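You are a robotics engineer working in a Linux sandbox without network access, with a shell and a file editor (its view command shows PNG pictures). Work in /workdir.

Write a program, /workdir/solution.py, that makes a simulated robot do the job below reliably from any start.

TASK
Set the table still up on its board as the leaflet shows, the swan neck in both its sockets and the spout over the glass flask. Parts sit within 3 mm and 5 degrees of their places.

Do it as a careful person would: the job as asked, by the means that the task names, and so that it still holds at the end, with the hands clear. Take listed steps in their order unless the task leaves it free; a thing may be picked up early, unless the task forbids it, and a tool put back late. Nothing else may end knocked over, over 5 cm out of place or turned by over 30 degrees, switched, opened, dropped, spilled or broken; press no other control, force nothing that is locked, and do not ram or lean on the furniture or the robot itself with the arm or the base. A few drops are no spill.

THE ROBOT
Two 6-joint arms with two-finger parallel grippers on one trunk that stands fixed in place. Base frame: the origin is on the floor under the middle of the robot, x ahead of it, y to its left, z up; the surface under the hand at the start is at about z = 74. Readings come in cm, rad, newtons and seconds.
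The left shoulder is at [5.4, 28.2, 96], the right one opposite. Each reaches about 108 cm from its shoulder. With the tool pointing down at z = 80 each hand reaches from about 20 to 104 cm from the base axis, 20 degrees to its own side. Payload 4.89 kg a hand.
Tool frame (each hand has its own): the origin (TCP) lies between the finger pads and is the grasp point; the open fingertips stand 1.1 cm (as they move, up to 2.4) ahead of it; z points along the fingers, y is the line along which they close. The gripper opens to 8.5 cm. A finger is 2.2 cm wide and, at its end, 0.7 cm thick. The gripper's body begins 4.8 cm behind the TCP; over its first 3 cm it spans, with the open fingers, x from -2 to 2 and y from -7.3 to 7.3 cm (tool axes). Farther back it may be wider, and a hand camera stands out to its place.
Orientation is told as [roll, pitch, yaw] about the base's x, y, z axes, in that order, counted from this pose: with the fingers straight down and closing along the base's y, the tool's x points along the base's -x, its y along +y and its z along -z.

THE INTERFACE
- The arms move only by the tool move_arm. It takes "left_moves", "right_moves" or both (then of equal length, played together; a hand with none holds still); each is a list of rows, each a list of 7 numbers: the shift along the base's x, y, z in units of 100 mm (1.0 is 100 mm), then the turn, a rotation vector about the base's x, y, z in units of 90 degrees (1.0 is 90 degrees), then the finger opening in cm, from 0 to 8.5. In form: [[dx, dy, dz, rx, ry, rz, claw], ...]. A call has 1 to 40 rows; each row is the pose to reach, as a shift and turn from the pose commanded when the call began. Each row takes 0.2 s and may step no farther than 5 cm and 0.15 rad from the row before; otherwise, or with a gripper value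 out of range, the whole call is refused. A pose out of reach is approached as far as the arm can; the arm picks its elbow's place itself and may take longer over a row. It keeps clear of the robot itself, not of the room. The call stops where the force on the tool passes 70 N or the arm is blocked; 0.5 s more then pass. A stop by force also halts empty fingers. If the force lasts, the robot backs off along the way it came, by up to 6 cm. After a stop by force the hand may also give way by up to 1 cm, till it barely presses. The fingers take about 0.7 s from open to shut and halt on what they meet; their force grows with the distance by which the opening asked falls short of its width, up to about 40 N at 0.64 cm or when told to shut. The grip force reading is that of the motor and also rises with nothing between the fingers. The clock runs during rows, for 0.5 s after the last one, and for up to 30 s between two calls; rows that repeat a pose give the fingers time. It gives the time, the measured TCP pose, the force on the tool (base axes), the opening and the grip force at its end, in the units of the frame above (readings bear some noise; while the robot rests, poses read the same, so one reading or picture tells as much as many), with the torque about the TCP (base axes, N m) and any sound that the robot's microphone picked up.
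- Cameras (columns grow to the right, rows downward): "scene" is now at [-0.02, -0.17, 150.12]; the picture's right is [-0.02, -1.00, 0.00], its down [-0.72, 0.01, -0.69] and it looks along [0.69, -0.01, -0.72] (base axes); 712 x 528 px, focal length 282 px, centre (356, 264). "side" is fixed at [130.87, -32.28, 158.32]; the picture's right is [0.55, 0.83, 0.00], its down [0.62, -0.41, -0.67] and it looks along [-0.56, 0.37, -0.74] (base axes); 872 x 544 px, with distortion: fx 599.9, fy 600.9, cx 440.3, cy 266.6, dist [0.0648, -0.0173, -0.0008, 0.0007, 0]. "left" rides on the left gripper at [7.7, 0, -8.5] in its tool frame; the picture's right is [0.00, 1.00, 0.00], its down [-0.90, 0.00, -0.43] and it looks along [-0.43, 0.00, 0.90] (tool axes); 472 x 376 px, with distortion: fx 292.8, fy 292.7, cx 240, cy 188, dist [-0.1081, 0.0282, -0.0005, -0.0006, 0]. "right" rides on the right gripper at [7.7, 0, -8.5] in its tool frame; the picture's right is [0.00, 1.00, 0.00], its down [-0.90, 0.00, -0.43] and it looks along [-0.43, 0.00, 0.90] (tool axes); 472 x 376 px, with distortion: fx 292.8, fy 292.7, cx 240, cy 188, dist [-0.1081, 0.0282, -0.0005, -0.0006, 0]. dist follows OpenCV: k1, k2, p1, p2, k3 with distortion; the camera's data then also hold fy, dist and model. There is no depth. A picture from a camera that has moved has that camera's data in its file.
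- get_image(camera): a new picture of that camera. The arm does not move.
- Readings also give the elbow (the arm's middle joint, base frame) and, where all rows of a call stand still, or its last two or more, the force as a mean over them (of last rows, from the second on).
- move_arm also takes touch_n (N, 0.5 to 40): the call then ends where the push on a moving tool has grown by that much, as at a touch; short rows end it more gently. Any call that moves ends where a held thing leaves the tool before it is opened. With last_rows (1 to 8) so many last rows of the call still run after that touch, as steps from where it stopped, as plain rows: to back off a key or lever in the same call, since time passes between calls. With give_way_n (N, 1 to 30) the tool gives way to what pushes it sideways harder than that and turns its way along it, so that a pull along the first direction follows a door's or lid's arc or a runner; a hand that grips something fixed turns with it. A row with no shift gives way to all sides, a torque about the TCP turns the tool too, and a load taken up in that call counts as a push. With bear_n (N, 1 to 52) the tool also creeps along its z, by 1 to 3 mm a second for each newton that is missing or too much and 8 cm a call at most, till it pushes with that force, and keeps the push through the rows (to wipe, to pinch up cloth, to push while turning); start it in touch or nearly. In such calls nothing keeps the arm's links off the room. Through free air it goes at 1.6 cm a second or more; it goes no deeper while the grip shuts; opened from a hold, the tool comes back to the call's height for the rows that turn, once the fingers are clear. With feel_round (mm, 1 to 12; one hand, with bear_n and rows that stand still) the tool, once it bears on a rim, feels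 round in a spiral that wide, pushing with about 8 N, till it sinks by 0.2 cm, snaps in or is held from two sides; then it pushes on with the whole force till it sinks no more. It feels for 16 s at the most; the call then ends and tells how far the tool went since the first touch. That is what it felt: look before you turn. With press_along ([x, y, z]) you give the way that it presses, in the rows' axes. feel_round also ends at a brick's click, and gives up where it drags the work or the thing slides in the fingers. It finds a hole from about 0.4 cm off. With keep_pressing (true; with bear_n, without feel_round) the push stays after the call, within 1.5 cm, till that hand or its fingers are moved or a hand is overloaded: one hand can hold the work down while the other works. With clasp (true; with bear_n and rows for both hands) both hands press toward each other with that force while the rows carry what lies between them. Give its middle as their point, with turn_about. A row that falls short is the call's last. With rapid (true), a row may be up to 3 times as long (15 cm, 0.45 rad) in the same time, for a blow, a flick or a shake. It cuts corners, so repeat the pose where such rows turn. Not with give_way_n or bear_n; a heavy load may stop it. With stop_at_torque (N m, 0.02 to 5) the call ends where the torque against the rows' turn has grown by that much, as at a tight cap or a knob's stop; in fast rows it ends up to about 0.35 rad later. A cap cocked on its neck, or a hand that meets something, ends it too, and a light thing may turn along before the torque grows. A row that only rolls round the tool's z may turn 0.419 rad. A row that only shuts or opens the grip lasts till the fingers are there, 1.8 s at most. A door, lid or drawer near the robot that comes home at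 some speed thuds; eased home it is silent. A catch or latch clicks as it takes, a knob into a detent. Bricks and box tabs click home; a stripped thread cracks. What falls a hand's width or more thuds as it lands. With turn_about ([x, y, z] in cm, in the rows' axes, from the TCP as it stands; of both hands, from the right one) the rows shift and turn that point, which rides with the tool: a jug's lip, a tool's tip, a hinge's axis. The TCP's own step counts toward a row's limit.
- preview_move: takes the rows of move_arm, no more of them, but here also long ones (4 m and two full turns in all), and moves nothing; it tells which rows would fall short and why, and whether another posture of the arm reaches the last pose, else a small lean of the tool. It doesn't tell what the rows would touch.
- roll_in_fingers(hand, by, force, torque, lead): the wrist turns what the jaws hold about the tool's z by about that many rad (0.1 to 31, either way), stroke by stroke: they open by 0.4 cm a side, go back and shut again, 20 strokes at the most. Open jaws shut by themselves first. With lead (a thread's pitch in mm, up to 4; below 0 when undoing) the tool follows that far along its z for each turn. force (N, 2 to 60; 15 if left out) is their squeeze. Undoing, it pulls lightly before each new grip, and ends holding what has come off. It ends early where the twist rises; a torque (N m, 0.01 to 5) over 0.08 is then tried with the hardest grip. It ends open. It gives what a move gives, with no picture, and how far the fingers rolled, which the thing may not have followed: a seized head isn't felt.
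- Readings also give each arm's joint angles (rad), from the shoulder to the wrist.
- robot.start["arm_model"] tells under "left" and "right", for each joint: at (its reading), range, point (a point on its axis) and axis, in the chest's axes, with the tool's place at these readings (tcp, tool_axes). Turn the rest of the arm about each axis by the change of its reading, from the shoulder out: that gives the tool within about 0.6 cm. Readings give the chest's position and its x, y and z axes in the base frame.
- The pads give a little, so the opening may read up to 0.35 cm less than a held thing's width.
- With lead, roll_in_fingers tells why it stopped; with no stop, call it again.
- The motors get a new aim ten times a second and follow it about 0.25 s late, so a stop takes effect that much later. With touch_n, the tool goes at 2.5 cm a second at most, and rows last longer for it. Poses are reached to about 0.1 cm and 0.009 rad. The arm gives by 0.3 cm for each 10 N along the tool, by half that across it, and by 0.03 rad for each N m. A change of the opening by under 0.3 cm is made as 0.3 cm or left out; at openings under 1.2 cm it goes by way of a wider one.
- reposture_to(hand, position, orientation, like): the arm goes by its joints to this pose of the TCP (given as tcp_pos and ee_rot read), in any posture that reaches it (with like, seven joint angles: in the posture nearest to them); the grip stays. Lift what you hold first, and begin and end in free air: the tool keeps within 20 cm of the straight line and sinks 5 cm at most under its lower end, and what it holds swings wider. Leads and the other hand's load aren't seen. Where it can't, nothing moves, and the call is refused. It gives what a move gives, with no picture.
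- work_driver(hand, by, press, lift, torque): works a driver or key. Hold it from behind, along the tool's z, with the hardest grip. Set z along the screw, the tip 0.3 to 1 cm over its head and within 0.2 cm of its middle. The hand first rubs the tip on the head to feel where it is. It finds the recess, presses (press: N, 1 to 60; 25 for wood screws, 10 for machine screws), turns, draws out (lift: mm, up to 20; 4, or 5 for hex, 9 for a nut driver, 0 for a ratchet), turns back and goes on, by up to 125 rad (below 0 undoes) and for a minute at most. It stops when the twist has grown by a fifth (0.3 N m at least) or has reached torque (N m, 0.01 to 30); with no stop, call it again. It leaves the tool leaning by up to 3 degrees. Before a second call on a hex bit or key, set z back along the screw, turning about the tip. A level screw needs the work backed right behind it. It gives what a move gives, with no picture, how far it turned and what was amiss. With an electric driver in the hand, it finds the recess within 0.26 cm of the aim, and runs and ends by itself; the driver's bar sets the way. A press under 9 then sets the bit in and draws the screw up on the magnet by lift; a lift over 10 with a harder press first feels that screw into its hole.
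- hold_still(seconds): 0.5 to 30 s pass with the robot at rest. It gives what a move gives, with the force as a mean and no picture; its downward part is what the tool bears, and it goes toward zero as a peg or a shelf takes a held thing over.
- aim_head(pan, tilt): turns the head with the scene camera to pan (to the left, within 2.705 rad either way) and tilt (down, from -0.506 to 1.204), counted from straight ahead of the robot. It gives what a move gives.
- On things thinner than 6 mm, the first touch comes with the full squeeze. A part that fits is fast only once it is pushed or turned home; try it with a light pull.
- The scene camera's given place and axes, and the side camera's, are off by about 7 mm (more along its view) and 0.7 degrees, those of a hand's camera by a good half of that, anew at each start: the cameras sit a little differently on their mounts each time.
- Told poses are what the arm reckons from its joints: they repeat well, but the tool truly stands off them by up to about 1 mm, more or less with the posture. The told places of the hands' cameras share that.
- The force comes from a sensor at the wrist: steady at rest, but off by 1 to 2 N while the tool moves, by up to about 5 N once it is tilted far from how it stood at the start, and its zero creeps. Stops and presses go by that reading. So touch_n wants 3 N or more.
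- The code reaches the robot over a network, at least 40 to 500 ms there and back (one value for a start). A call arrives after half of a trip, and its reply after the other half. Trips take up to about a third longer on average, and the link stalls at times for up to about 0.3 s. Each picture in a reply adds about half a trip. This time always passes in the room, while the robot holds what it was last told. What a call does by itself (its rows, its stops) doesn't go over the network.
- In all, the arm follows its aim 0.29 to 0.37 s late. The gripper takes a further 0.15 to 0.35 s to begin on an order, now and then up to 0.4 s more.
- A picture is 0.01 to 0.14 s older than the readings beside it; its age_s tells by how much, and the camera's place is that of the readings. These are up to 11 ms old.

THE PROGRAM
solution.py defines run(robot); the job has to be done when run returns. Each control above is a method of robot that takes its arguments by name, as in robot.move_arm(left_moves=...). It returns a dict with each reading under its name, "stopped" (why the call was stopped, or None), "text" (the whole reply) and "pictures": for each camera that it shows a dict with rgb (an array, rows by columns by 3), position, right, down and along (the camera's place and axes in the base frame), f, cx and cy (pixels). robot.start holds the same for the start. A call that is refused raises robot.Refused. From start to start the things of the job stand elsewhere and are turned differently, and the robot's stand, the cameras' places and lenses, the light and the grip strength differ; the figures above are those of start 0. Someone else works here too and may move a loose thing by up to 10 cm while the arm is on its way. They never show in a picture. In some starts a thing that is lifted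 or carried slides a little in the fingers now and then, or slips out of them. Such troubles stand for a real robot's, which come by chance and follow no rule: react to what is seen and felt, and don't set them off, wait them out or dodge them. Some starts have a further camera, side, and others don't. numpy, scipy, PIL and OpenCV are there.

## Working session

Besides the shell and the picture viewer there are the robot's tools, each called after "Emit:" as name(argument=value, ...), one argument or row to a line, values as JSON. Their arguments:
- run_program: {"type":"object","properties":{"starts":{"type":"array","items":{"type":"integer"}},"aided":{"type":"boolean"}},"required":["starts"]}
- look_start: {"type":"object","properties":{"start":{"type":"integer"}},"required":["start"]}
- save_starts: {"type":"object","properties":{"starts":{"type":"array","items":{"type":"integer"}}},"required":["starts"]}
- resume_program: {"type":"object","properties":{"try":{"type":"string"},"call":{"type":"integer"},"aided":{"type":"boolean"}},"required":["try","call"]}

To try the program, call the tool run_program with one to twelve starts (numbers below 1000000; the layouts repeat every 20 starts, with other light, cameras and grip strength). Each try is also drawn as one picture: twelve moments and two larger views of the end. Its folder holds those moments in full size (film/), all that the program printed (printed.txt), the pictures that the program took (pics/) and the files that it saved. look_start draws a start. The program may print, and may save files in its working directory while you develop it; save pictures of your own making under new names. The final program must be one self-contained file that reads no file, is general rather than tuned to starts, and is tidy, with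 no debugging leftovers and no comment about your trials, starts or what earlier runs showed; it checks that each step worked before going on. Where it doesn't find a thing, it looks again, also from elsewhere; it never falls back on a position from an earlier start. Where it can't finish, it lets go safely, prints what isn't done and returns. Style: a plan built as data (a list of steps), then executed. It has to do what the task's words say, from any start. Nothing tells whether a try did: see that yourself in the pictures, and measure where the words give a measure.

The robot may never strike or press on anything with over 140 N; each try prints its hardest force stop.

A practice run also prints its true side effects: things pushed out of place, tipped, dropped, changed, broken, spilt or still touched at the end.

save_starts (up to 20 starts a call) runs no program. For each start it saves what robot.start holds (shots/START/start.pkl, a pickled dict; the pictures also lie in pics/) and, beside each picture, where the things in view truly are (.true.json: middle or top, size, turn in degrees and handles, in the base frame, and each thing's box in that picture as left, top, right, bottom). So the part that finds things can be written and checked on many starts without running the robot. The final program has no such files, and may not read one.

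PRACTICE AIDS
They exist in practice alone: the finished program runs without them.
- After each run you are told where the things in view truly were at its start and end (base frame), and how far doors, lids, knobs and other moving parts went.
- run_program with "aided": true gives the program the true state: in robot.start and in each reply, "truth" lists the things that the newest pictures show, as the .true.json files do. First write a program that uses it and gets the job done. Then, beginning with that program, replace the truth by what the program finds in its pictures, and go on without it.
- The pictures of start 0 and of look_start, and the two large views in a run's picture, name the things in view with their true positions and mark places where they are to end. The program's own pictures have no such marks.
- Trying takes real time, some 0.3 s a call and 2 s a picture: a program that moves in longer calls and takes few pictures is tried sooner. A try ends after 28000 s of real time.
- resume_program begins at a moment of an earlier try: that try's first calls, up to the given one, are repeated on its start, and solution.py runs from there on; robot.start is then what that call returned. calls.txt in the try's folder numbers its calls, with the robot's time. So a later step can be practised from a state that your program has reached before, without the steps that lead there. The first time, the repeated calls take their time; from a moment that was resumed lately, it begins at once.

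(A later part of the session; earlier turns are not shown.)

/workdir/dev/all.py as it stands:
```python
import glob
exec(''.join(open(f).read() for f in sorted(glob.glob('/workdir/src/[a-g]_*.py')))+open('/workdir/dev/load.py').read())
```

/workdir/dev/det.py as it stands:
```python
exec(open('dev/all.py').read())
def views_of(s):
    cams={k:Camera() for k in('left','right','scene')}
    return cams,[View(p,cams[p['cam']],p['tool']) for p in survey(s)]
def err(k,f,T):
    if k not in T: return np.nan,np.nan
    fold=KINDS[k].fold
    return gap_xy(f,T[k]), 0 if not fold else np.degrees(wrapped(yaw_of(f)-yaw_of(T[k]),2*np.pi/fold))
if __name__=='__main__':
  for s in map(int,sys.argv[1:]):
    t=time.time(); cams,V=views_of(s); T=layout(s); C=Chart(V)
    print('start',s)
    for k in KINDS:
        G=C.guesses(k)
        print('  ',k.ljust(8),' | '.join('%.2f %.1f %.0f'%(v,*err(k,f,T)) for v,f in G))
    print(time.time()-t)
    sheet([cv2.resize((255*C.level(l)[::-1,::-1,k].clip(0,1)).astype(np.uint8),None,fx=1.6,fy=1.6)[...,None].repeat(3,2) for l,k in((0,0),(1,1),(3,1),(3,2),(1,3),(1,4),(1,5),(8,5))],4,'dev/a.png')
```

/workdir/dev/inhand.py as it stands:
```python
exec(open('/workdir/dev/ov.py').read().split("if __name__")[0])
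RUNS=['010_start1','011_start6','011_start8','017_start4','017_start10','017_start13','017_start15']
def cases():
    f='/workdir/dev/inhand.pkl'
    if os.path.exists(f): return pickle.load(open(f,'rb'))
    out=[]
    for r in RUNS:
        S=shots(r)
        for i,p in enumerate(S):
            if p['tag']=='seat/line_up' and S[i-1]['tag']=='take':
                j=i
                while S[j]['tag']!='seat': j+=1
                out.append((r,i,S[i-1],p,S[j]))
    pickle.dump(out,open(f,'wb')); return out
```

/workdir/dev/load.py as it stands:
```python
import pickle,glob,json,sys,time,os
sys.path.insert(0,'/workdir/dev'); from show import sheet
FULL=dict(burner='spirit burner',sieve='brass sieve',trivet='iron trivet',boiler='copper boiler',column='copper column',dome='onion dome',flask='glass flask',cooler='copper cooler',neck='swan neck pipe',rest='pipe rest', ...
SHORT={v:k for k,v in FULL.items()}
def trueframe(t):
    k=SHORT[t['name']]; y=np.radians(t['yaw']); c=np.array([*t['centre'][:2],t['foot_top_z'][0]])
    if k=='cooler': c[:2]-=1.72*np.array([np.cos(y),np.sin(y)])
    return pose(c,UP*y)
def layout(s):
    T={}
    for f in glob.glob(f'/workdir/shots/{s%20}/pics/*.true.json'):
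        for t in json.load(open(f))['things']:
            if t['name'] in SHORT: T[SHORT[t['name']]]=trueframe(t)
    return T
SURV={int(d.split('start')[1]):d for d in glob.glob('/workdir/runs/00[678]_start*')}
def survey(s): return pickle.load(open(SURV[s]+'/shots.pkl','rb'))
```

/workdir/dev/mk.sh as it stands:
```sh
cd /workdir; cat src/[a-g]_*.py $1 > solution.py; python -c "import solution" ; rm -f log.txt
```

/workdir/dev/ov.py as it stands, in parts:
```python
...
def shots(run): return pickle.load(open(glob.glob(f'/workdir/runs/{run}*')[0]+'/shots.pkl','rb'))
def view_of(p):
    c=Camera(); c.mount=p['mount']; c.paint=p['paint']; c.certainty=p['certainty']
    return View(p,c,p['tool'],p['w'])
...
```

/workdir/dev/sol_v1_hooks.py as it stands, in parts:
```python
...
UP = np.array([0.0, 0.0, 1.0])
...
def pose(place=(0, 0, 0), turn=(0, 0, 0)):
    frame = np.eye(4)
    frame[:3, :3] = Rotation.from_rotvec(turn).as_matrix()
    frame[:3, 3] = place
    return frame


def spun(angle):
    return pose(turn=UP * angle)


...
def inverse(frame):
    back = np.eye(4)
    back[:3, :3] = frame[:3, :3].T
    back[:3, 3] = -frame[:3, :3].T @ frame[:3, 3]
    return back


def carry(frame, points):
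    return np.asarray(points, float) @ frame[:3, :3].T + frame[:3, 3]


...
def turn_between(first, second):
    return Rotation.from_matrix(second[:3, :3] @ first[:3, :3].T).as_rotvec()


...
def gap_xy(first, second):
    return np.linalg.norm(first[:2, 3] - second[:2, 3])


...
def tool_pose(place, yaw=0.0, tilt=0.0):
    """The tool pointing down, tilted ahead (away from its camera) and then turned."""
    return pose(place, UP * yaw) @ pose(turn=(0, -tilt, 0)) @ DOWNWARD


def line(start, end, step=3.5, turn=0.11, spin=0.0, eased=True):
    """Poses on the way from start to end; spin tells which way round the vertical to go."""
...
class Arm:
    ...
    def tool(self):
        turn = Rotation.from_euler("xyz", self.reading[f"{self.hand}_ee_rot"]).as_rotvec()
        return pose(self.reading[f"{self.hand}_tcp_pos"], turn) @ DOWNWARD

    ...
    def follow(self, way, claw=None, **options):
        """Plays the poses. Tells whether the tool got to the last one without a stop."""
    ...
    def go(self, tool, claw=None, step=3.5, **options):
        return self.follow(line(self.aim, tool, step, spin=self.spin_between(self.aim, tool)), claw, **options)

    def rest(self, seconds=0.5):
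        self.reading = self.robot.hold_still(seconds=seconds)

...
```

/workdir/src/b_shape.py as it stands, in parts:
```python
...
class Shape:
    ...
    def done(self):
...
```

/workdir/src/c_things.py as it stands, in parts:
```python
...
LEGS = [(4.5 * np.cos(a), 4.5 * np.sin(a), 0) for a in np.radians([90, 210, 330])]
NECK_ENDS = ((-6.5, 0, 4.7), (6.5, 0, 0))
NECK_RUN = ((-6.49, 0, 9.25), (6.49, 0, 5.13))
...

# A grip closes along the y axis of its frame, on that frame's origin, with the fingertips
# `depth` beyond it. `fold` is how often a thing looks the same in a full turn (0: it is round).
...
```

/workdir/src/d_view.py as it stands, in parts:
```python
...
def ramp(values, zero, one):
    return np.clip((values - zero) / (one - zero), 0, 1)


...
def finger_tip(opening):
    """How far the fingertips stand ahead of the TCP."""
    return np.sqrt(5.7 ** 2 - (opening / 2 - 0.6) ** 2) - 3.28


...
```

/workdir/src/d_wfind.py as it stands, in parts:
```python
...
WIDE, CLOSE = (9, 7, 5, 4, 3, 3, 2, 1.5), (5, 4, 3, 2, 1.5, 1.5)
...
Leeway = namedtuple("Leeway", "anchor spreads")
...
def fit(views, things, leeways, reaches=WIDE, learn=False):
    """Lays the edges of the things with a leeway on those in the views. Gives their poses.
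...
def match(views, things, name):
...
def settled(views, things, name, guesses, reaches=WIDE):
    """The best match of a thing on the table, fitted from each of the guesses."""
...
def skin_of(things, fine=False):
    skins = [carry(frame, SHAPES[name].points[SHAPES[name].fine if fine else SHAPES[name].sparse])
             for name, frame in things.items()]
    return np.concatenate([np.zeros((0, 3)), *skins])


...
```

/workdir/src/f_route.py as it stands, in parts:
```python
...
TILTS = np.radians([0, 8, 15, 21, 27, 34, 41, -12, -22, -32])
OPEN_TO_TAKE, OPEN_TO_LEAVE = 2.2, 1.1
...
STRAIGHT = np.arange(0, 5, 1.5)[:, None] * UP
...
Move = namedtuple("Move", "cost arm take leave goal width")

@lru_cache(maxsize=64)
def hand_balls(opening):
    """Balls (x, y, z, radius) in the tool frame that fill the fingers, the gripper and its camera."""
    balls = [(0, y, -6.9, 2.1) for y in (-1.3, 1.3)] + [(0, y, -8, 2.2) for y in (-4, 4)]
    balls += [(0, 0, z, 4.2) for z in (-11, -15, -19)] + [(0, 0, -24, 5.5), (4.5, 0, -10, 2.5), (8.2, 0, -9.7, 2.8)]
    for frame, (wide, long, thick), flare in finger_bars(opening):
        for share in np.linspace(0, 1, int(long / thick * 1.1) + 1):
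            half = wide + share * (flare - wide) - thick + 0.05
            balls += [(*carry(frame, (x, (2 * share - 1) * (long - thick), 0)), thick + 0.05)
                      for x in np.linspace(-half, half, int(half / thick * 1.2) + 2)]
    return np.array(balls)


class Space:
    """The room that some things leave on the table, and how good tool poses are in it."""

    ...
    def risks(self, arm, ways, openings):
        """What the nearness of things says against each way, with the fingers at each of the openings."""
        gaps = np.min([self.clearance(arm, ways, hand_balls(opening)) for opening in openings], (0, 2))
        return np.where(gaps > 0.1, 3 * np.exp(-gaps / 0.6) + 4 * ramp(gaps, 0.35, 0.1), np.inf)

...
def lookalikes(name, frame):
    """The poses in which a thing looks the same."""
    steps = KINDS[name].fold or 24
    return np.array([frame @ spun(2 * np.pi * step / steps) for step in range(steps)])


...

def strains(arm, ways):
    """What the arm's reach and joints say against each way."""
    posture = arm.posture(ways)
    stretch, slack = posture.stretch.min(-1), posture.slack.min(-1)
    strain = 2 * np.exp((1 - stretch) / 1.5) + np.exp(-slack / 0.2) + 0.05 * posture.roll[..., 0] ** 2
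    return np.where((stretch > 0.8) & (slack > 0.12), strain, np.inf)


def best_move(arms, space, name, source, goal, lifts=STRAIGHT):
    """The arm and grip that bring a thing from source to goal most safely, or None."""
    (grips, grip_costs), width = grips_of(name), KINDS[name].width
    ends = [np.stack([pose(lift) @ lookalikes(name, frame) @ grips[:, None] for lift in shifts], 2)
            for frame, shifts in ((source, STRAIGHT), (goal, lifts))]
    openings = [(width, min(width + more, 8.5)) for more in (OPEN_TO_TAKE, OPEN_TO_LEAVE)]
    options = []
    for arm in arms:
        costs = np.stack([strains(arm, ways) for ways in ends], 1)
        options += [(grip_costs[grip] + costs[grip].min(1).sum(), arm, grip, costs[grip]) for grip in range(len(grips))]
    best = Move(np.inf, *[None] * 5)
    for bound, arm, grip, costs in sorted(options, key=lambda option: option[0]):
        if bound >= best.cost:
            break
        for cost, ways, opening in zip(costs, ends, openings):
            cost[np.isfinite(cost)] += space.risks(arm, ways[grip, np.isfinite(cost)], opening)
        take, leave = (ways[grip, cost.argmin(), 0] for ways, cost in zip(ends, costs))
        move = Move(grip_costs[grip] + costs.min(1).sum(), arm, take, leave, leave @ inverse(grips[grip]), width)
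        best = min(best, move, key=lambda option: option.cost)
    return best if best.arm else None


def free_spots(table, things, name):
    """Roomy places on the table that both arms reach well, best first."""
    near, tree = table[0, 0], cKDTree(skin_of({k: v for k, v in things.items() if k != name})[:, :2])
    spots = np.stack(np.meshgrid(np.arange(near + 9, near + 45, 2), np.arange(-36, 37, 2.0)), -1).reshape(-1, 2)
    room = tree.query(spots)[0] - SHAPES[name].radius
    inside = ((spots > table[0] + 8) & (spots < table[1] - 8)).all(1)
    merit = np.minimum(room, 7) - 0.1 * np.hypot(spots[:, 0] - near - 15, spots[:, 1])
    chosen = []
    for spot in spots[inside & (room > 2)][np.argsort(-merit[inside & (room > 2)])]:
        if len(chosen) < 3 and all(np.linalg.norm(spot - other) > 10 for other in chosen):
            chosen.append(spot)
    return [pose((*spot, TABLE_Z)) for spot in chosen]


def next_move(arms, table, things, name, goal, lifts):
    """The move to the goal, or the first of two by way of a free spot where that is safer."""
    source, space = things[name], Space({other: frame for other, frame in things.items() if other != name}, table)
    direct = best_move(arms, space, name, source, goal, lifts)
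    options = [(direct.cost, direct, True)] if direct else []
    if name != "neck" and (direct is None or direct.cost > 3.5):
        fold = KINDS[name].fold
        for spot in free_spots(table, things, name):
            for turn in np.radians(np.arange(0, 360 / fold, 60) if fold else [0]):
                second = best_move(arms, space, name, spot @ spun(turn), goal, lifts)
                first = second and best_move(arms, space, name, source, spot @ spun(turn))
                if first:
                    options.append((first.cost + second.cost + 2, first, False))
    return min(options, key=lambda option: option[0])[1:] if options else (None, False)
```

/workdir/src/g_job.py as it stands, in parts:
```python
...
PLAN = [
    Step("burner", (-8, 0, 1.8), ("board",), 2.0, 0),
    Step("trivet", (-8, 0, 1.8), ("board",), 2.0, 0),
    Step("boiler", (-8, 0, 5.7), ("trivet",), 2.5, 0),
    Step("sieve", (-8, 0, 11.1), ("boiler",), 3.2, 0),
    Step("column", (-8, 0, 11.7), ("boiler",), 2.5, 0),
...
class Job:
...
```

View /workdir/dev/a.png

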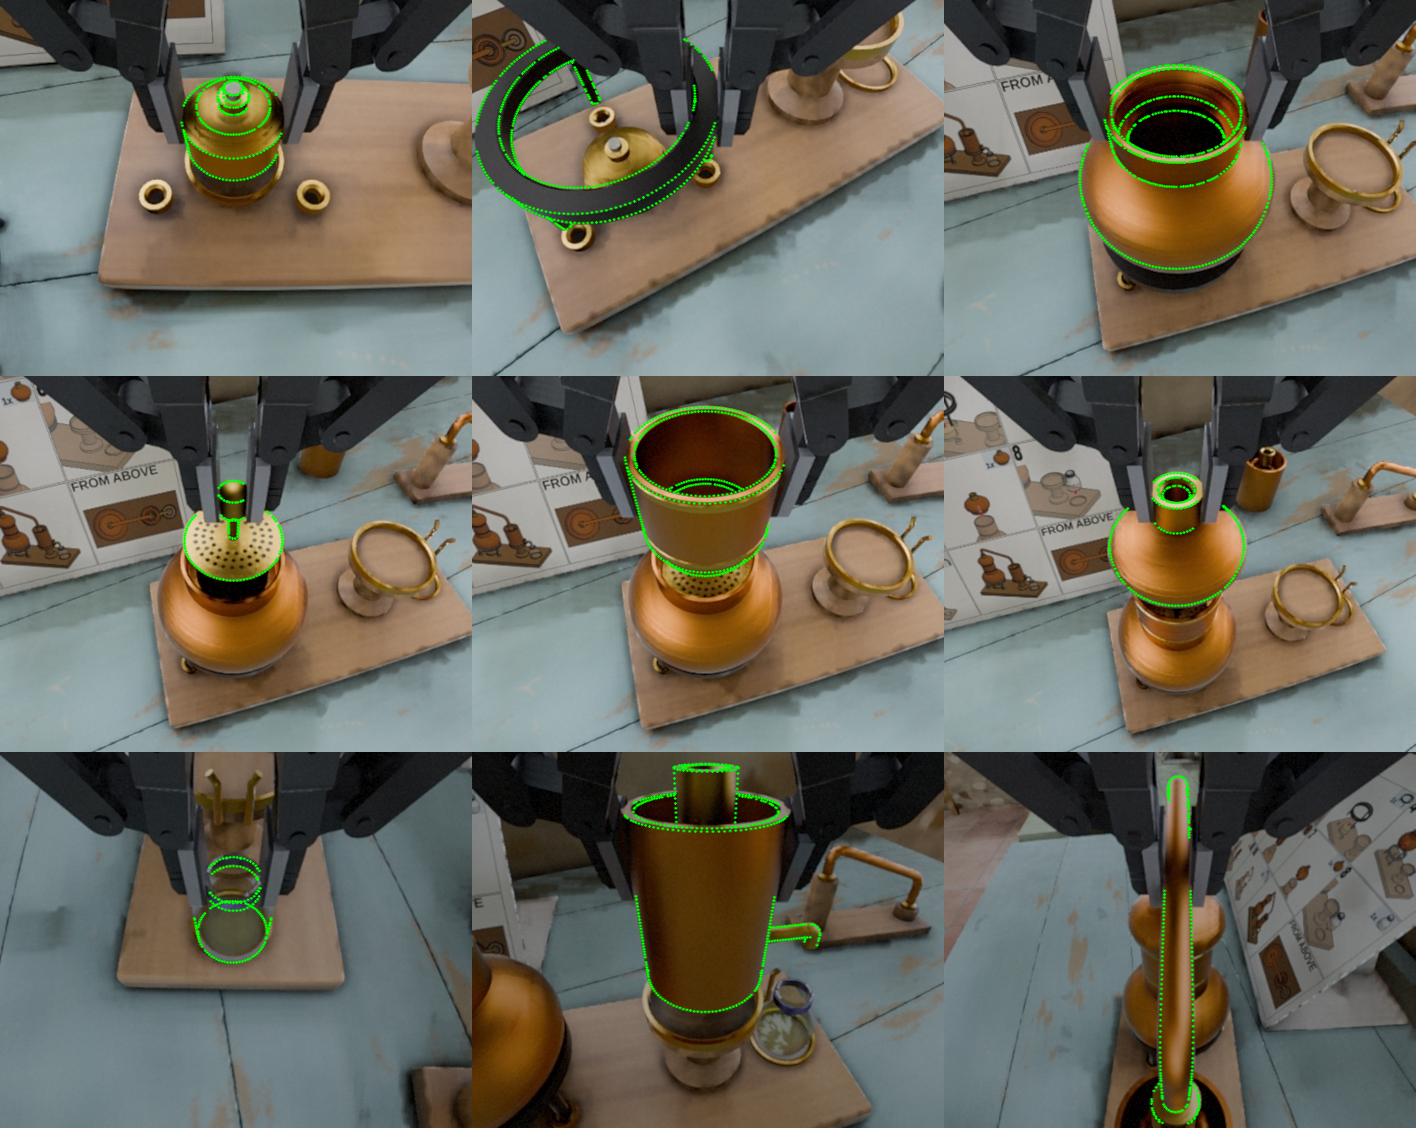

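```bash
cd /workdir && cat > /tmp/t2.py <<'E'
exec(open('/workdir/dev/inhand.py').read())
C=cases()
MATE=dict(trivet=LEGS,neck=NECK_ENDS)
def est(v,T,name,tool,held,reaches):
    sp=np.array([.5,.06,.5,.02,.12,.02]); 
    if name=='trivet': sp[[3,5]]=.08
    T={**T,name:tool@held}
    f=fit([v],T,{name:Leeway(tool,sp)},reaches)[name]
    return inverse(tool)@f, match([v],{**T,name:f},name)
def dev(name,a,b):
    P=MATE.get(name,[(0,0,0)]); d=carry(a,P)-carry(b,P); return d[np.linalg.norm(d,axis=1).argmax()]
for name in [s.part for s in PLAN]:
    print(name)
    for r,i,g,p,q in C:
        if p['part']!=name: continue
        out=[]
        hs=[]
        for s in (g,p,q):
            v=view_of(s); T={k:f for k,f in s['things'].items() if k!=name}
            m0=match([v],{**T,name:s['tool']@p['held']},name)
            h,m=est(v,T,name,s['tool'],p['held'],CLOSE); hs.append(h)
            d=dev(name,h,p['held'])
            out.append('%5.2f %5.2f p%4.1f e%.2f>%.2f'%(d[0],d[2],np.degrees(turn_between(p['held'],h)[1]),m0.edges,m.edges))
        print('  ',r[-8:].replace('start',''),' | '.join(out))
E
time python /tmp/t2.py
```

```text
burner
   0_1 -0.06  0.12 p 0.5 e0.53>0.56 | -0.03  0.16 p 0.2 e0.40>0.61 |  0.06  0.01 p 0.8 e0.47>0.59
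   1_6 -0.06  0.09 p-0.0 e0.58>0.63 | -0.09  0.07 p-0.4 e0.53>0.65 | -0.04  0.02 p 0.1 e0.50>0.61
   1_8 -0.03  0.04 p-0.1 e0.61>0.61 | -0.01  0.04 p-0.3 e0.54>0.62 |  0.01 -0.04 p-0.3 e0.45>0.60
   7_4 -0.16  0.16 p-0.8 e0.59>0.67 | -0.19  0.15 p-1.2 e0.58>0.72 | -0.09  0.09 p-0.6 e0.61>0.67
   _10 -0.04  0.04 p-0.2 e0.62>0.64 | -0.06  0.06 p-0.4 e0.62>0.69 |  0.00  0.02 p 0.2 e0.57>0.66
   _13 -0.08  0.09 p 0.1 e0.59>0.62 | -0.08  0.06 p-0.5 e0.60>0.64 |  0.01 -0.00 p 0.4 e0.62>0.64
   _15 -0.09  0.08 p-0.8 e0.60>0.66 | -0.14  0.10 p-1.5 e0.57>0.68 | -0.07  0.02 p-1.1 e0.52>0.63
trivet
   0_1 -0.05 -0.05 p-0.6 e0.66>0.72 | -0.10 -0.03 p-0.3 e0.42>0.73 | -0.11  0.02 p-0.1 e0.42>0.74
   1_6 -0.07 -0.03 p-0.5 e0.65>0.67 | -0.08 -0.05 p-0.5 e0.63>0.66 | -0.07 -0.06 p-0.2 e0.61>0.65
   1_8 -0.05 -0.04 p-0.4 e0.63>0.68 |  0.03 -0.08 p-0.4 e0.55>0.68 |  0.04  0.01 p-0.2 e0.57>0.67
   7_4 -0.03 -0.01 p 0.0 e0.55>0.65 |  0.08 -0.02 p-0.0 e0.43>0.68 | -0.09 -0.07 p-0.5 e0.48>0.69
   _10 -0.07  0.06 p-0.5 e0.66>0.69 | -0.05  0.05 p-0.4 e0.63>0.65 | -0.10  0.04 p-0.4 e0.61>0.68
   _13 -0.01 -0.08 p-0.4 e0.60>0.69 |  0.02 -0.04 p-0.3 e0.52>0.66 |  0.03 -0.01 p-0.3 e0.54>0.67
   _15 -0.02 -0.03 p-0.3 e0.63>0.65 | -0.00 -0.05 p-0.7 e0.42>0.65 |  0.06 -0.04 p-0.1 e0.49>0.67
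boiler
   0_1 -0.05  0.01 p-0.4 e0.69>0.70 | -0.06  0.03 p-0.2 e0.56>0.65 |  0.01  0.00 p 0.1 e0.63>0.66
   1_6  0.05 -0.07 p 0.2 e0.64>0.67 |  0.16  0.02 p 1.8 e0.38>0.53 | -0.04 -0.04 p-0.1 e0.50>0.64
   1_8  0.09 -0.08 p 0.4 e0.66>0.66 |  0.01 -0.02 p 0.1 e0.58>0.65 | -0.00  0.01 p 0.0 e0.57>0.65
   7_4  0.08 -0.00 p 0.3 e0.50>0.67 |  0.06 -0.08 p 0.3 e0.62>0.69 |  0.09 -0.07 p 0.5 e0.61>0.65
   _10  0.08 -0.05 p 0.2 e0.60>0.68 | -0.04  0.03 p-0.7 e0.51>0.66 | -0.03  0.01 p-0.4 e0.61>0.67
   _13  0.10 -0.07 p 0.3 e0.60>0.67 |  0.03 -0.02 p 0.0 e0.55>0.66 |  0.04 -0.04 p 0.1 e0.55>0.65
   _15  0.10 -0.12 p 0.7 e0.50>0.62 |  0.11 -0.14 p 0.4 e0.45>0.62 |  0.14 -0.16 p 0.4 e0.44>0.63
sieve
   0_1  0.07 -0.23 p-1.2 e0.64>0.67 |  0.21 -0.31 p-0.3 e0.46>0.67 |  0.16 -0.25 p-0.3 e0.61>0.72
   1_6  0.04 -0.21 p-2.4 e0.64>0.71 |  0.12 -0.24 p-1.6 e0.48>0.64 |  0.19 -0.16 p 0.8 e0.55>0.69
   1_8  0.11 -0.26 p-1.0 e0.63>0.71 |  0.19 -0.34 p-0.4 e0.48>0.71 |  0.19 -0.22 p 1.2 e0.48>0.65
   7_4  0.05 -0.04 p-0.1 e0.64>0.74 |  0.11 -0.15 p-0.5 e0.59>0.73 |  0.27 -0.31 p-0.1 e0.57>0.76
   _10  0.01 -0.13 p-2.2 e0.62>0.71 |  0.11 -0.24 p-1.1 e0.55>0.73 |  0.22 -0.23 p 0.9 e0.59>0.75
   _13  0.04 -0.16 p-1.3 e0.64>0.69 |  0.17 -0.31 p-0.8 e0.50>0.73 |  0.13 -0.24 p-0.3 e0.61>0.68
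   _15  0.02 -0.13 p 0.1 e0.63>0.79 |  0.12 -0.25 p-0.3 e0.58>0.79 |  0.25 -0.38 p 0.1 e0.56>0.73
column
   0_1  0.05 -0.09 p-0.3 e0.58>0.68 | -0.09  0.05 p-0.5 e0.42>0.49 |  0.01 -0.07 p-0.2 e0.47>0.54
   1_6 -0.09  0.07 p-0.8 e0.61>0.70 | -0.15  0.10 p-0.7 e0.50>0.61 | -0.15  0.09 p-0.5 e0.50>0.63
   1_8 -0.06  0.04 p-0.5 e0.66>0.73 | -0.08  0.04 p-0.4 e0.50>0.66 | -0.12  0.08 p-0.4 e0.49>0.64
   7_4 -0.10  0.09 p 0.8 e0.29>0.52 | -0.02  0.08 p-0.4 e0.37>0.54 | -0.06  0.11 p-0.3 e0.38>0.60
   _10  0.00 -0.03 p-0.7 e0.62>0.69 | -0.05  0.07 p-0.5 e0.52>0.64 | -0.10  0.06 p-0.7 e0.51>0.64
   _13 -0.07  0.12 p-0.4 e0.56>0.76 | -0.08  0.09 p-0.5 e0.52>0.61 | -0.09  0.13 p-0.0 e0.43>0.68
   _15 -0.03  0.09 p 0.7 e0.51>0.68 |  0.01 -0.03 p 0.1 e0.47>0.54 |  0.02  0.04 p 0.7 e0.49>0.60
dome
   0_1 -0.02 -0.07 p-0.8 e0.70>0.72 | -0.09 -0.04 p-1.8 e0.42>0.63 | -0.13 -0.06 p-2.0 e0.45>0.64
   1_6  0.18 -0.20 p 0.2 e0.69>0.73 | -0.03 -0.10 p-1.4 e0.62>0.74 | -0.09 -0.13 p-1.6 e0.59>0.72
   1_8  0.05 -0.16 p-0.6 e0.67>0.79 |  0.01 -0.12 p-1.4 e0.59>0.71 |  0.01 -0.14 p-1.1 e0.65>0.67
   7_4 -0.01 -0.03 p-1.2 e0.56>0.67 | -0.05 -0.05 p-2.2 e0.47>0.58 | -0.05 -0.06 p-2.0 e0.53>0.58
   _10  0.06 -0.18 p-0.7 e0.60>0.76 | -0.03 -0.17 p-1.8 e0.63>0.70 | -0.03 -0.18 p-1.7 e0.60>0.68
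   _13 -0.02 -0.18 p-1.5 e0.60>0.74 | -0.02 -0.16 p-1.1 e0.50>0.64 | -0.03 -0.13 p-1.3 e0.59>0.62
   _15 -0.04 -0.07 p-1.8 e0.55>0.70 | -0.02 -0.08 p-1.5 e0.57>0.64 | -0.06 -0.12 p-2.0 e0.56>0.56
flask
   0_1  0.15 -0.22 p 0.2 e0.54>0.63 |  0.21 -0.11 p 0.9 e0.37>0.57 |  0.31 -0.38 p 0.6 e0.39>0.57
   1_6  0.09 -0.16 p-0.0 e0.64>0.71 |  0.15 -0.16 p 0.9 e0.56>0.67 |  0.31 -0.30 p 1.3 e0.43>0.57
   1_8  0.09 -0.12 p 0.0 e0.60>0.66 |  0.11 -0.12 p 0.1 e0.67>0.71 | -0.11  0.01 p-1.2 e0.63>0.70
   7_4  0.10 -0.17 p-0.2 e0.60>0.70 |  0.11 -0.17 p-0.3 e0.63>0.67 |  0.22 -0.24 p 0.8 e0.58>0.67
   _10  0.12 -0.21 p-0.1 e0.56>0.71 |  0.12 -0.27 p-0.4 e0.57>0.70 |  0.21 -0.31 p 0.2 e0.43>0.63
   _13  0.08 -0.11 p-0.1 e0.68>0.75 |  0.04 -0.20 p-0.6 e0.49>0.62 |  0.21 -0.22 p 0.9 e0.47>0.57
   _15 -0.04  0.01 p-0.3 e0.58>0.61 |  0.12 -0.21 p-0.2 e0.64>0.70 |  0.13 -0.18 p 0.2 e0.67>0.75
cooler
   0_1  0.13 -0.08 p 0.5 e0.40>0.50 |  0.09 -0.06 p 0.5 e0.42>0.57 |  0.09 -0.05 p 0.7 e0.35>0.55
   1_6  0.09 -0.06 p 0.7 e0.41>0.51 |  0.17 -0.07 p 1.3 e0.39>0.48 |  0.16 -0.05 p 1.4 e0.33>0.50
   1_8  0.12 -0.18 p-0.1 e0.52>0.71 |  0.09 -0.18 p-0.1 e0.46>0.65 |  0.05 -0.16 p-0.2 e0.42>0.63
   7_4  0.12 -0.08 p 0.4 e0.45>0.52 |  0.09 -0.07 p 0.4 e0.42>0.52 |  0.18 -0.06 p 0.8 e0.49>0.51
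   _10  0.12 -0.09 p 0.4 e0.45>0.54 |  0.16 -0.09 p 0.5 e0.39>0.48 |  0.24 -0.07 p 1.3 e0.41>0.48
   _13 -0.01 -0.04 p-0.5 e0.49>0.54 |  0.06 -0.05 p 0.3 e0.48>0.53 | -0.05 -0.00 p-0.5 e0.42>0.49
   _15  0.15 -0.08 p 0.2 e0.44>0.54 |  0.09 -0.03 p 0.4 e0.37>0.50 |  0.11 -0.06 p 0.2 e0.43>0.53
neck
   0_1 -0.06 -0.04 p-0.5 e0.58>0.65 |  0.07  0.07 p-0.5 e0.45>0.70 |  0.03  0.17 p-0.8 e0.44>0.66
   1_6 -0.02 -0.28 p 1.6 e0.72>0.75 | -0.06 -0.56 p 3.0 e0.45>0.60 | -0.00 -0.07 p-0.5 e0.49>0.60
   1_8  0.01 -0.03 p 0.1 e0.71>0.70 |  0.04 -0.22 p 0.6 e0.58>0.70 |  0.07 -0.22 p 0.9 e0.50>0.76
   7_4 -0.03 -0.39 p-1.2 e0.70>0.76 | -0.14 -0.69 p-1.3 e0.47>0.62 |  0.05 -0.64 p 2.0 e0.44>0.57
   _10 -0.04 -0.35 p 1.6 e0.70>0.74 | -0.01 -0.30 p-0.7 e0.62>0.66 | -0.06 -0.15 p 0.2 e0.63>0.65
   _13 -0.05 -0.16 p 0.6 e0.66>0.77 | -0.01 -0.17 p 0.7 e0.61>0.69 | -0.05 -0.13 p 0.5 e0.56>0.67
   _15  0.00 -0.09 p 0.1 e0.75>0.77 |  0.04 -0.13 p-1.1 e0.56>0.61 |  0.15 -0.49 p 2.2 e0.53>0.60
real	0m16.818s
user	0m16.462s
sys	0m0.561s
```

```bash
cd /workdir && cat > dev/tip.py <<'E'

def run(robot):
    job=Job(robot); arm=job.arms[0]
    for w in (0,2.2,4.4,5.8):
        arm.go(tool_pose((55,52,80)),w); arm.rest(1)
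        arm.follow(line(arm.aim,tool_pose((55,52,74)),0.1,eased=False),touch_n=3); arm.rest()
        print(w,round(arm.opening,2),'tip',round(arm.tool[2,3]-74,2),'model',round(finger_tip(arm.opening),2),arm.force)
    arm.go(tool_pose((55,52,90)))
E
python - <<'E'
exec(open('/workdir/dev/all.py').read())
for s in (2,): print({k:np.round(v[:2,3]).tolist() for k,v in layout(s).items()})
E
sh dev/mk.sh dev/tip.py
```

```text
{'board': [84.0, -4.0], 'burner': [54.0, 1.0], 'trivet': [72.0, 19.0], 'boiler': [50.0, 35.0], 'sieve': [59.0, 22.0], 'column': [70.0, 33.0], 'dome': [56.0, 12.0], 'cooler': [53.0, -13.0], 'neck': [78.0, -29.0], 'flask': [54.0, -24.0], 'rest': [78.0, -29.0], 'leaflet': [96.0, 33.0]}
```

```bash
cd /workdir && sed -i 's/55,52/62,-40/g; s/arms\[0\]/arms[1]/' dev/tip.py && sh dev/mk.sh dev/tip.py
```

```text
(no output)
```

Emit:
run_program(
  starts=[2],
  aided=true,
)

```text
start 2: the program ran to its end; ended at 57 s after 18 calls; force stops 0; side effects: none; picture: runs/018_start2/film.png
truly, at the start (base frame, cm): still board middle [83.7, -4.0, 79.1], turned -169.0 degrees; spirit burner middle [54.0, 1.0, 75.7], turned -69.0 degrees; iron trivet middle [72.1, 18.7, 76.2], turned 120.0 degrees; copper boiler middle [49.8, 34.6, 77.5], turned -43.0 degrees; brass sieve middle [59.3, 22.2, 75.7], turned -25.0 degrees; copper column middle [69.9, 32.7, 76.5], turned -3.0 degrees; onion dome middle [56.0, 11.7, 76.9], turned -84.0 degrees; copper cooler middle [52.5, -11.9, 78.5], turned 119.0 degrees; swan neck pipe middle [77.6, -28.7, 80.2], turned -97.0 degrees; glass flask middle [53.8, -24.4, 76.5], turned -133.0 degrees; pipe rest middle [77.6, -28.7, 77.7], turned -97.0 degrees; leaflet middle [95.7, 32.9, 87.3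], turned -102.0 degrees
truly, at the end (base frame, cm): still board middle [83.7, -4.0, 79.1], turned -169.0 degrees; spirit burner middle [54.0, 1.0, 75.7], turned -69.0 degrees; iron trivet middle [72.1, 18.7, 76.2], turned 120.0 degrees; copper boiler middle [49.8, 34.6, 77.5], turned -43.0 degrees; brass sieve middle [59.3, 22.2, 75.7], turned -25.0 degrees; copper column middle [69.9, 32.7, 76.5], turned -3.0 degrees; onion dome middle [56.0, 11.7, 76.9], turned -84.0 degrees; copper cooler middle [52.5, -11.9, 78.5], turned 119.0 degrees; swan neck pipe middle [77.6, -28.7, 80.2], turned -97.0 degrees; glass flask middle [53.8, -24.4, 76.5], turned -133.0 degrees; pipe rest middle [77.6, -28.7, 77.7], turned -97.0 degrees; leaflet middle [95.7, 32.9, 87.3], turned -102.0 degrees
0 0.0 tip 2.39 model 2.39 [-0.1 -0.2  1.3]
2.2 2.2 tip 2.41 model 2.4 [-0.1 -0.5  1. ]
4.4 4.39 tip 2.19 model 2.19 [0.2 0.2 0.7]
5.8 5.8 tip 1.94 model 1.94 [0.  0.  0.8]
```

```bash
cd /workdir && cat > /tmp/t3.py <<'E'
exec(open('/workdir/dev/inhand.py').read())
C=cases(); rng=np.random.default_rng(0)
MATE=dict(trivet=LEGS,neck=NECK_ENDS)
SL=[pose((x,0,z),(0,p,0)) for x,z,p in [(0,0,0),(0,.8,0),(.6,.4,0),(-.6,.4,0),(0,.4,.12),(0,.4,-.12)]]
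def est(v,T,name,tool,held,reaches,starts=SL):
    sp=np.array([.5,.06,.5,.02,.12,.02]); 
    if name=='trivet': sp[[3,5]]=.08
    out=[]
    for s in starts:
        U={**T,name:tool@s@held}
        U.update(fit([v],U,{name:Leeway(tool,sp)},reaches)); out.append(match([v],U,name))
    m=max(out,key=lambda m:m.edges)
    return inverse(tool)@m.frame, m
def dev(name,a,b):
    P=MATE.get(name,[(0,0,0)]); d=carry(a,P)-carry(b,P); return d[np.linalg.norm(d,axis=1).argmax()]
for name in [s.part for s in PLAN]:
    out=[]
    for r,i,g,p,q in C:
        if p['part']!=name: continue
        T={k:f for k,f in p['things'].items() if k!=name}
        hg,mg=est(view_of(g),T,name,g['tool'],p['held'],CLOSE,SL[:1])
        v=view_of(p); bad=inverse(pose((rng.uniform(-.6,.6),0,rng.uniform(0,.9)),(0,rng.uniform(-.12,.12),0)))@p['held']
        h,m=est(v,T,name,p['tool'],bad,(12,9,7,5,4,3,2,1.5,1.5))
        d=dev(name,h@inverse(hg)@p['held'],p['held'])
        out.append('%5.2f %5.2f e%.2f'%(d[0],d[2],m.edges/mg.edges))
    print(name[:4],'|'.join(out))
E
time python /tmp/t3.py
```

```text
burn  0.02  0.05 e1.10|-0.00 -0.15 e0.97| 0.03 -0.00 e1.01|-0.01 -0.01 e1.07|-0.03  0.03 e1.09| 0.02 -0.05 e1.04|-0.05  0.02 e1.04
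triv -0.05 -0.06 e1.03| 0.00  0.02 e0.98| 0.02 -0.03 e0.99| 0.05  0.01 e1.05| 0.02 -0.02 e0.96| 0.04  0.03 e0.97| 0.04 -0.05 e1.02
boil -0.02  0.03 e0.92| 0.12  0.16 e0.82|-0.08 -0.26 e0.83| 0.04 -0.12 e1.00|-0.12  0.31 e0.88| 0.15 -0.02 e0.85| 0.14 -0.09 e0.98
siev  0.18 -0.17 e1.01| 0.09 -0.07 e0.92| 0.10 -0.11 e1.04| 0.06 -0.13 e1.01| 0.09 -0.14 e1.03| 0.12 -0.16 e1.07| 0.08 -0.10 e0.99
colu -0.28  0.28 e0.85|-0.15  0.08 e0.91| 0.02 -0.16 e0.76|-0.03 -0.10 e0.92| 0.01  0.04 e0.86|-0.02  0.05 e0.96| 0.13 -0.07 e0.90
dome -0.10  0.02 e0.88|-0.21  0.09 e1.01|-0.03  0.05 e0.91|-0.03 -0.03 e0.87|-0.08 -0.07 e0.92| 0.01 -0.01 e0.90| 0.00 -0.16 e0.85
flas -0.12  0.16 e0.92| 0.11 -0.14 e0.91|-0.02  0.05 e1.05| 0.01 -0.00 e0.95|-0.00 -0.08 e1.00|-0.06  0.02 e0.80| 0.26 -0.26 e1.17
cool -0.12  0.23 e0.93| 0.80 -0.25 e0.84|-0.00 -0.02 e0.93|-0.11  0.25 e0.94| 0.84  0.10 e0.93| 0.05 -0.00 e1.01| 0.45  0.05 e0.97
neck  0.10 -0.05 e1.03|-0.08 -0.44 e0.87| 0.05 -0.21 e0.98|-0.12 -0.56 e0.89|-0.45  0.53 e0.82| 0.04  0.30 e0.90| 0.90 -0.71 e0.80
real	0m33.407s
user	0m33.046s
sys	0m0.292s
```

```bash
cd /workdir && python - <<'E'
import re
p='src/c_things.py'; s=open(p).read()
i=s.index('# A grip closes along')
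s=s[:i]+'''# A grip closes along the y axis of its frame, on that frame's origin, with the fingertips `depth` beyond it.
Grip = namedtuple("Grip", "frame width depth cost")
# `fold` is how often a thing looks the same in a full turn (0: it is round).
Kind = namedtuple("Kind", "build fold grips")


def trivet_grips():
    return [Grip(spun(azimuth) @ pose((0, 4.5, 3.95)) @ spun(flip), 1.0, 1.7, 0)
            for azimuth in np.radians(range(0, 120, 15)) for flip in (0, np.pi)]


def flask_grips():
    return [Grip(pose((x, 0, 1.45)), 3.9, 0.9, abs(x)) for x in (0, -0.4, 0.4)] + [Grip(pose(UP * 4.4), 2.4, 0.5, 3)]


def cooler_grips():
    """Those that let the hand's camera see the spout come first."""
    return [Grip(spun(azimuth) @ pose(UP * 5.8), 5.7, 1.6, np.interp(np.cos(azimuth), (-0.1, 0.6), (0, 2)))
            for azimuth in np.radians(range(0, 360, 15))]


def neck_grips():
    high, low = np.array(NECK_RUN)
    return [Grip(pose(high + share * (low - high)) @ spun(flip), 1.0, 1.5, 4 * abs(share - 0.47))
            for share in (0.47, 0.35, 0.6) for flip in (0, np.pi)]


KINDS = {
    "board": Kind(board_shape, 1, []),
    "leaflet": Kind(leaflet_shape, 1, []),
    "rest": Kind(rest_shape, 1, []),
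    "burner": Kind(burner_shape, 0, [Grip(pose(UP * 1.45), 4.4, 0.85, 0)]),
    "trivet": Kind(trivet_shape, 3, trivet_grips()),
    "boiler": Kind(boiler_shape, 0, [Grip(pose(UP * 6.5), 5.8, 0.8, 0)]),
    "sieve": Kind(sieve_shape, 0, [Grip(pose(UP * 2.75), 1.3, 1.3, 0)]),
    "column": Kind(column_shape, 0, [Grip(pose(UP * 3.6), 5.8, 1.5, 0)]),
    "dome": Kind(dome_shape, 0, [Grip(pose(UP * 5.3), 2.2, 0.85, 0)]),
    "flask": Kind(flask_shape, 0, flask_grips()),
    "cooler": Kind(cooler_shape, 1, cooler_grips()),
    "neck": Kind(neck_shape, 1, neck_grips()),
}
SHAPES = {name: kind.build().done() for name, kind in KINDS.items()}
'''
open(p,'w').write(s)

p='src/f_route.py'; s=open(p).read()
a=s.index('@lru_cache\ndef grips_of'); b=s.index('def strains')
s=s[:a]+'''@lru_cache
def holds_of(name):
    """The ways to hold a thing: tool poses in its frame, the widths gripped, and what speaks against each."""
    skin, holds = cKDTree(skin_of({name: np.eye(4)}, fine=True)), []
    for grip, tilt in itertools.product(KINDS[name].grips, TILTS):
        back = 0.9 * np.sin(tilt) if grip.depth < 1 else 0
        tool = grip.frame @ tool_pose((0, 0, 0), 0, tilt) @ pose((-back, 0, grip.depth - finger_tip(grip.width)))
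        balls = hand_balls(grip.width + OPEN_TO_LEAVE)
        gap = (skin.query(carry(tool, balls[:, :3]))[0] - balls[:, 3]).min()
        if gap > 0.05:
            holds.append((tool, grip.width, grip.cost + tilt ** 2 * (5.2 if tilt < 0 else 4) + 3 * ramp(gap, 0.35, 0)))
    return [np.array(column) for column in zip(*holds)]


'''+s[b:]
a=s.index('def best_move'); b=s.index('def free_spots')
s=s[:a]+'''def best_move(arms, space, name, source, goal, lifts=STRAIGHT):
    """The arm and grip that bring a thing from source to goal most safely, or None."""
    holds, widths, hold_costs = holds_of(name)
    ends = [np.stack([pose(lift) @ lookalikes(name, frame) @ holds[:, None] for lift in shifts], 2)
            for frame, shifts in ((source, STRAIGHT), (goal, lifts))]
    options = []
    for arm in arms:
        costs = np.stack([strains(arm, ways) for ways in ends], 1)
        options += [(hold_costs[hold] + costs[hold].min(1).sum(), arm, hold, costs[hold]) for hold in range(len(holds))]
    best = Move(np.inf, *[None] * 5)
    for bound, arm, hold, costs in sorted(options, key=lambda option: option[0]):
        if bound >= best.cost:
            break
        for cost, ways, more in zip(costs, ends, (OPEN_TO_TAKE, OPEN_TO_LEAVE)):
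            reached = np.isfinite(cost)
            cost[reached] += space.risks(arm, ways[hold, reached], (widths[hold], widths[hold] + more))
        take, leave = (ways[hold, cost.argmin(), 0] for ways, cost in zip(ends, costs))
        move = Move(hold_costs[hold] + costs.min(1).sum(), arm, take, leave, leave @ inverse(holds[hold]), widths[hold])
        best = min(best, move, key=lambda option: option.cost)
    return best if best.arm else None


'''+s[b:]
open(p,'w').write(s)
E
cat dev/plan.py
```

```text
exec(open('dev/det.py').read().split("if __name__")[0])
SEATS=dict(burner=(-8,0,1.8),trivet=(-8,0,1.8),boiler=(-8,0,5.7),sieve=(-8,0,11.1),column=(-8,0,11.7),dome=(-8,0,15.7),flask=(11,0,1.8),cooler=(5,0,7.8),neck=(-1.5,0,15.6))
class R: pass
for s in map(int,sys.argv[1:]):
    t=time.time(); T=layout(s)
    for p in survey(s):
        for q in p['truth'] or []:
            if q['name']=='leaflet': T['leaflet']=trueframe(q)
    r=R(); r.start=pickle.load(open(f'shots/{s%20}/start.pkl','rb')); arms=[Arm(r,h) for h in HANDS]
    cams,V=views_of(s); O=Chart(V[:1]).table(); out=[]; J=R(); J.things=T
    for k,seat in SEATS.items():
        G=T['board']@pose(seat)
        for i in range(3):
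            m,fin=next_move(arms,O,T,k,G,Job.lifts(J,[q for q in PLAN if q.part==k][0]))
            if m is None: out.append(k+' NONE'); break
            a=m.arm; a.aim=raised(m.take,2); a.reading=dict(a.reading,**{a.hand+'_grip_width':m.width})
            ld=np.c_[carry(inverse(m.take)@T[k],SHAPES[k].points[SHAPES[k].sparse][::5]),np.full(len(SHAPES[k].sparse[::5]),.2)]
            w=Space({q:f for q,f in T.items() if q!=k},O).way(a,raised(m.leave,2.5),ld)
            out.append('%s%s %s%.0f c%.1f%s'%(k[:4],'' if fin else '>',a.hand[0],np.degrees(np.arcsin(-m.take[2,0])),m.cost,' NOWAY' if w is None else ' h%.0f'%(max(q[2,3] for q in w)-m.take[2,3]))); T[k]=m.goal
            if fin: break
        T[k]=G
    print(s,'%.0fs'%(time.time()-t),' | '.join(out),flush=True)
```

```bash
cd /workdir && sed -i "s/out.append('%s%s %s%.0f c%.1f%s'%(k\[:4\],'' if fin else '>',/out.append('%s%s %s%.0f c%.1f%s'%(k[:3]+(str(m.width) if k=='flask' else ''),'' if fin else '>',/; s/' h%.0f'%(max(q\[2,3\] for q in w)-m.take\[2,3\])/''/" dev/plan.py && (python dev/plan.py 2 20 21 23 24 25 26 27 28 29 > /tmp/p1 & python dev/plan.py 30 31 32 33 34 35 36 37 38 39 > /tmp/p2; wait; cat /tmp/p1 /tmp/p2)
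```

```text
Still running in the background as job /tmp/bash_jobs.1000/ac76f7e28c60 (pid 3916).
```

```bash
cat /tmp/p1 /tmp/p2; nproc; top -bn1 | head -12 | tail -6
```

```text
2 49s bur l41 c4.5 | tri r15 c1.5 | boi r21 c0.8 | sie r21 c2.2 | col l27 c1.9 | dom r27 c1.6 | fla3.9 r-0 c3.2 | coo r-0 c0.2 | nec r15 c0.7
20 48s bur r8 c4.1 | tri r27 c2.6 | boi r15 c0.6 | sie r15 c2.0 | col l34 c2.8 | dom r21 c1.3 | fla3.9 r-0 c3.2 | coo r-0 c0.2 | nec r8 c0.9
21 54s bur l-0 c2.4 | tri l-0 c0.9 | boi l-0 c0.1 | sie l-0 c1.5 | col l-0 c0.6 | dom l-0 c0.1 | fla3.9 l-0 c3.3 | coo l-0 c0.3 | nec r8 c0.8
23 79s bur r-0 c2.4 | tri l-0 c0.9 | boi l-0 c0.1 | sie l-0 c1.5 | col l-0 c0.6 | dom r-0 c0.1 | fla2.4 l8 c4.3 | coo l-0 c0.6 | nec r8 c0.4
24 54s bur r8 c4.3 | tri l15 c1.4 | boi r21 c0.8 | sie r21 c2.1 | col l21 c1.5 | dom r21 c1.4 | fla3.9 r-0 c3.2 | coo r-0 c0.1 | nec r15 c0.6
25 22s bur r41 c4.8 | tri r27 c2.4 | boi r34 c1.7 | sie r34 c2.9 | col r34 c2.9 | dom r34 c2.2 | fla3.9 r-0 c3.2 | coo r8 c0.3 | nec r21 c1.3
26 46s bur l-0 c2.4 | tri l-0 c0.9 | boi l-0 c0.1 | sie l-0 c1.5 | col l-0 c0.6 | dom l-0 c0.1 | fla3.9 r-0 c3.3 | coo l-0 c0.3 | nec r27 c1.8
27 58s bur l-0 c2.4 | tri l-0 c0.9 | boi l8 c0.2 | sie l8 c1.7 | col l8 c0.7 | dom l8 c0.4 | fla2.4 l-32 c10.9 | coo r-32 c3.1 | nec r21 c1.5
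28 49s bur l-0 c2.4 | tri l-0 c0.9 | boi l-0 c0.1 | sie r-0 c1.5 | col l-0 c0.6 | dom l-0 c0.1 | fla3.9 r-0 c3.3 | coo r-0 c0.4 | nec r-0 c0.2
29 50s bur r-0 c2.4 | tri l-0 c0.9 | boi l-0 c0.1 | sie l-0 c1.5 | col r-0 c0.5 | dom r-0 c0.1 | fla3.9 r-0 c3.2 | coo r-0 c0.5 | nec r-0 c0.2
30 64s bur l-0 c2.4 | tri l-0 c0.9 | boi l-0 c0.1 | sie l-0 c1.5 | col l-0 c0.6 | dom l-0 c0.1 | fla3.9 r-0 c3.3 | coo r-0 c0.3 | nec r8 c0.5
31 60s bur l-0 c2.4 | tri l-0 c0.9 | boi r-0 c0.1 | sie r-0 c1.5 | col l-0 c0.6 | dom l-0 c0.1 | fla3.9 l-0 c3.2 | coo l-0 c0.4 | nec r-0 c0.3
32 45s bur l-0 c2.4 | tri l-0 c0.9 | boi l-0 c0.1 | sie l-0 c1.5 | col l-0 c0.6 | dom l-0 c0.1 | fla3.9 r-0 c3.3 | coo r-0 c0.2 | nec r-0 c0.4
33 38s bur l-0 c2.5 | tri l-0 c0.9 | boi l8 c0.2 | sie l8 c1.7 | col l8 c0.7 | dom l8 c0.4 | fla3.9 r-0 c3.2 | coo r27 c2.9 | nec r21 c1.2
34 64s bur l-0 c2.4 | tri l-0 c0.9 | boi l-0 c0.1 | sie l-0 c1.5 | col l-0 c0.6 | dom l-0 c0.1 | fla3.9 r-0 c3.2 | coo r-0 c0.2 | nec r-0 c0.3
35 81s bur r-0 c3.5 | tri l8 c1.2 | boi l15 c0.6 | sie l15 c2.1 | col l15 c1.3 | dom r15 c0.9 | fla3.9 r41 c5.5 | coo r-0 c0.2 | nec r8 c0.5
36 104s bur r-0 c2.4 | tri l15 c1.5 | boi r8 c0.2 | sie r-0 c1.5 | col l21 c1.6 | dom r8 c0.2 | fla2.4 r8 c4.8 | coo r-12 c0.8 | nec r-12 c1.0
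37 30s bur l-0 c2.7 | tri l-0 c1.0 | boi l8 c0.3 | sie l8 c1.7 | col l8 c0.8 | dom l15 c0.8 | fla3.9 l-0 c3.2 | coo r-0 c0.2 | nec r15 c0.8
38 58s bur r-0 c2.4 | tri r-0 c0.9 | boi l-0 c0.2 | sie l-0 c1.5 | col l-0 c0.6 | dom l-0 c0.1 | fla3.9 r-0 c3.3 | coo r-0 c0.2 | nec r-0 c0.4
2
  PID USER      PR  NI    VIRT    RES    SHR S  %CPU  %MEM     TIME+ COMMAND
 3921 agent     20   0  712096 244384  57588 R  99.2   6.0   9:37.80 python3.13
    1 root      10 -10   66012  13572   9968 S   0.0   0.3   0:25.25 process_a+
    2 root      20   0       0      0      0 S   0.0   0.0   0:00.00 kthreadd
    3 root      20   0       0      0      0 S   0.0   0.0   0:00.00 pool_work+
    4 root       0 -20       0      0      0 I   0.0   0.0   0:00.00 kworker/R+
```

```bash
cd /workdir && pkill -f dev/plan.py; sed -i 's/direct.cost > 3.5/direct.cost > 6/' src/f_route.py && cat > /tmp/t4.py <<'E'
exec(open('/workdir/dev/ov.py').read().split("if __name__")[0])
S=shots('017_start7'); p=[q for q in S if q['part']=='flask'][-1]; v=view_of(p); T=dict(p['things']); f=T.pop('flask')
m=settled([v],T,'flask',[f]); print(np.round(m[1:],2),gap_xy(m.frame,f))
for d in [(4,0),(0,4),(-4,3),(3,-5),(6,2),(-6,-2)]:
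    m=settled([v],T,'flask',[pose((*d,0))@f]); print(d,np.round(m[1:],2))
import collections
R=collections.defaultdict(list)
for d in glob.glob('/workdir/runs/017*/log.txt')+glob.glob('/workdir/runs/011*/log.txt'):
    import re
    for l in open(d):
        m=re.search(r'refind ([\d.]+) (\w+) err .*\[(.*?)\]$',l)
        if m: R[m[2]].append(eval(m[3]))
for k,v in R.items(): v=np.array(v); print(k,len(v),v.min(0),np.median(v,0))
E
python /tmp/t4.py
```

```text
[  0.54   0.     1.   105.  ] 0.12354129892800106
(4, 0) [4.0e-02 0.0e+00 1.0e+00 9.5e+01]
(0, 4) [ 0.11  0.    1.   32.  ]
(-4, 3) [  0.13   0.     1.   130.  ]
(3, -5) [1.0e-02 0.0e+00 1.0e+00 5.4e+01]
(6, 2) [ 0.11  0.    1.   55.  ]
(-6, -2) [1.1e-01 0.0e+00 1.0e+00 1.3e+02]
burner 36 [  0.48   0.81   0.92 184.  ] [  0.625   0.89    0.98  244.5  ]
trivet 42 [  0.45   0.56   0.83 292.  ] [  0.745   0.705   0.97  471.   ]
boiler 20 [  0.5    0.76   0.88 468.  ] [  0.68    0.84    0.945 509.5  ]
sieve 20 [  0.61   0.54   0.9  106.  ] [  0.785   0.89    0.99  135.5  ]
column 18 [  0.36   0.69   0.69 318.  ] [  0.64    0.82    0.735 364.5  ]
dome 16 [  0.57   0.81   0.79 183.  ] [  0.745   0.89    0.93  230.   ]
flask 14 [  0.53   0.14   0.73 137.  ] [  0.61    0.595   0.88  183.5  ]
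cooler 12 [  0.49   0.68   0.78 363.  ] [  0.57    0.785   0.915 413.   ]
neck 12 [  0.73   0.68   0.82 142.  ] [  0.805   0.84    0.92  210.5  ]
```

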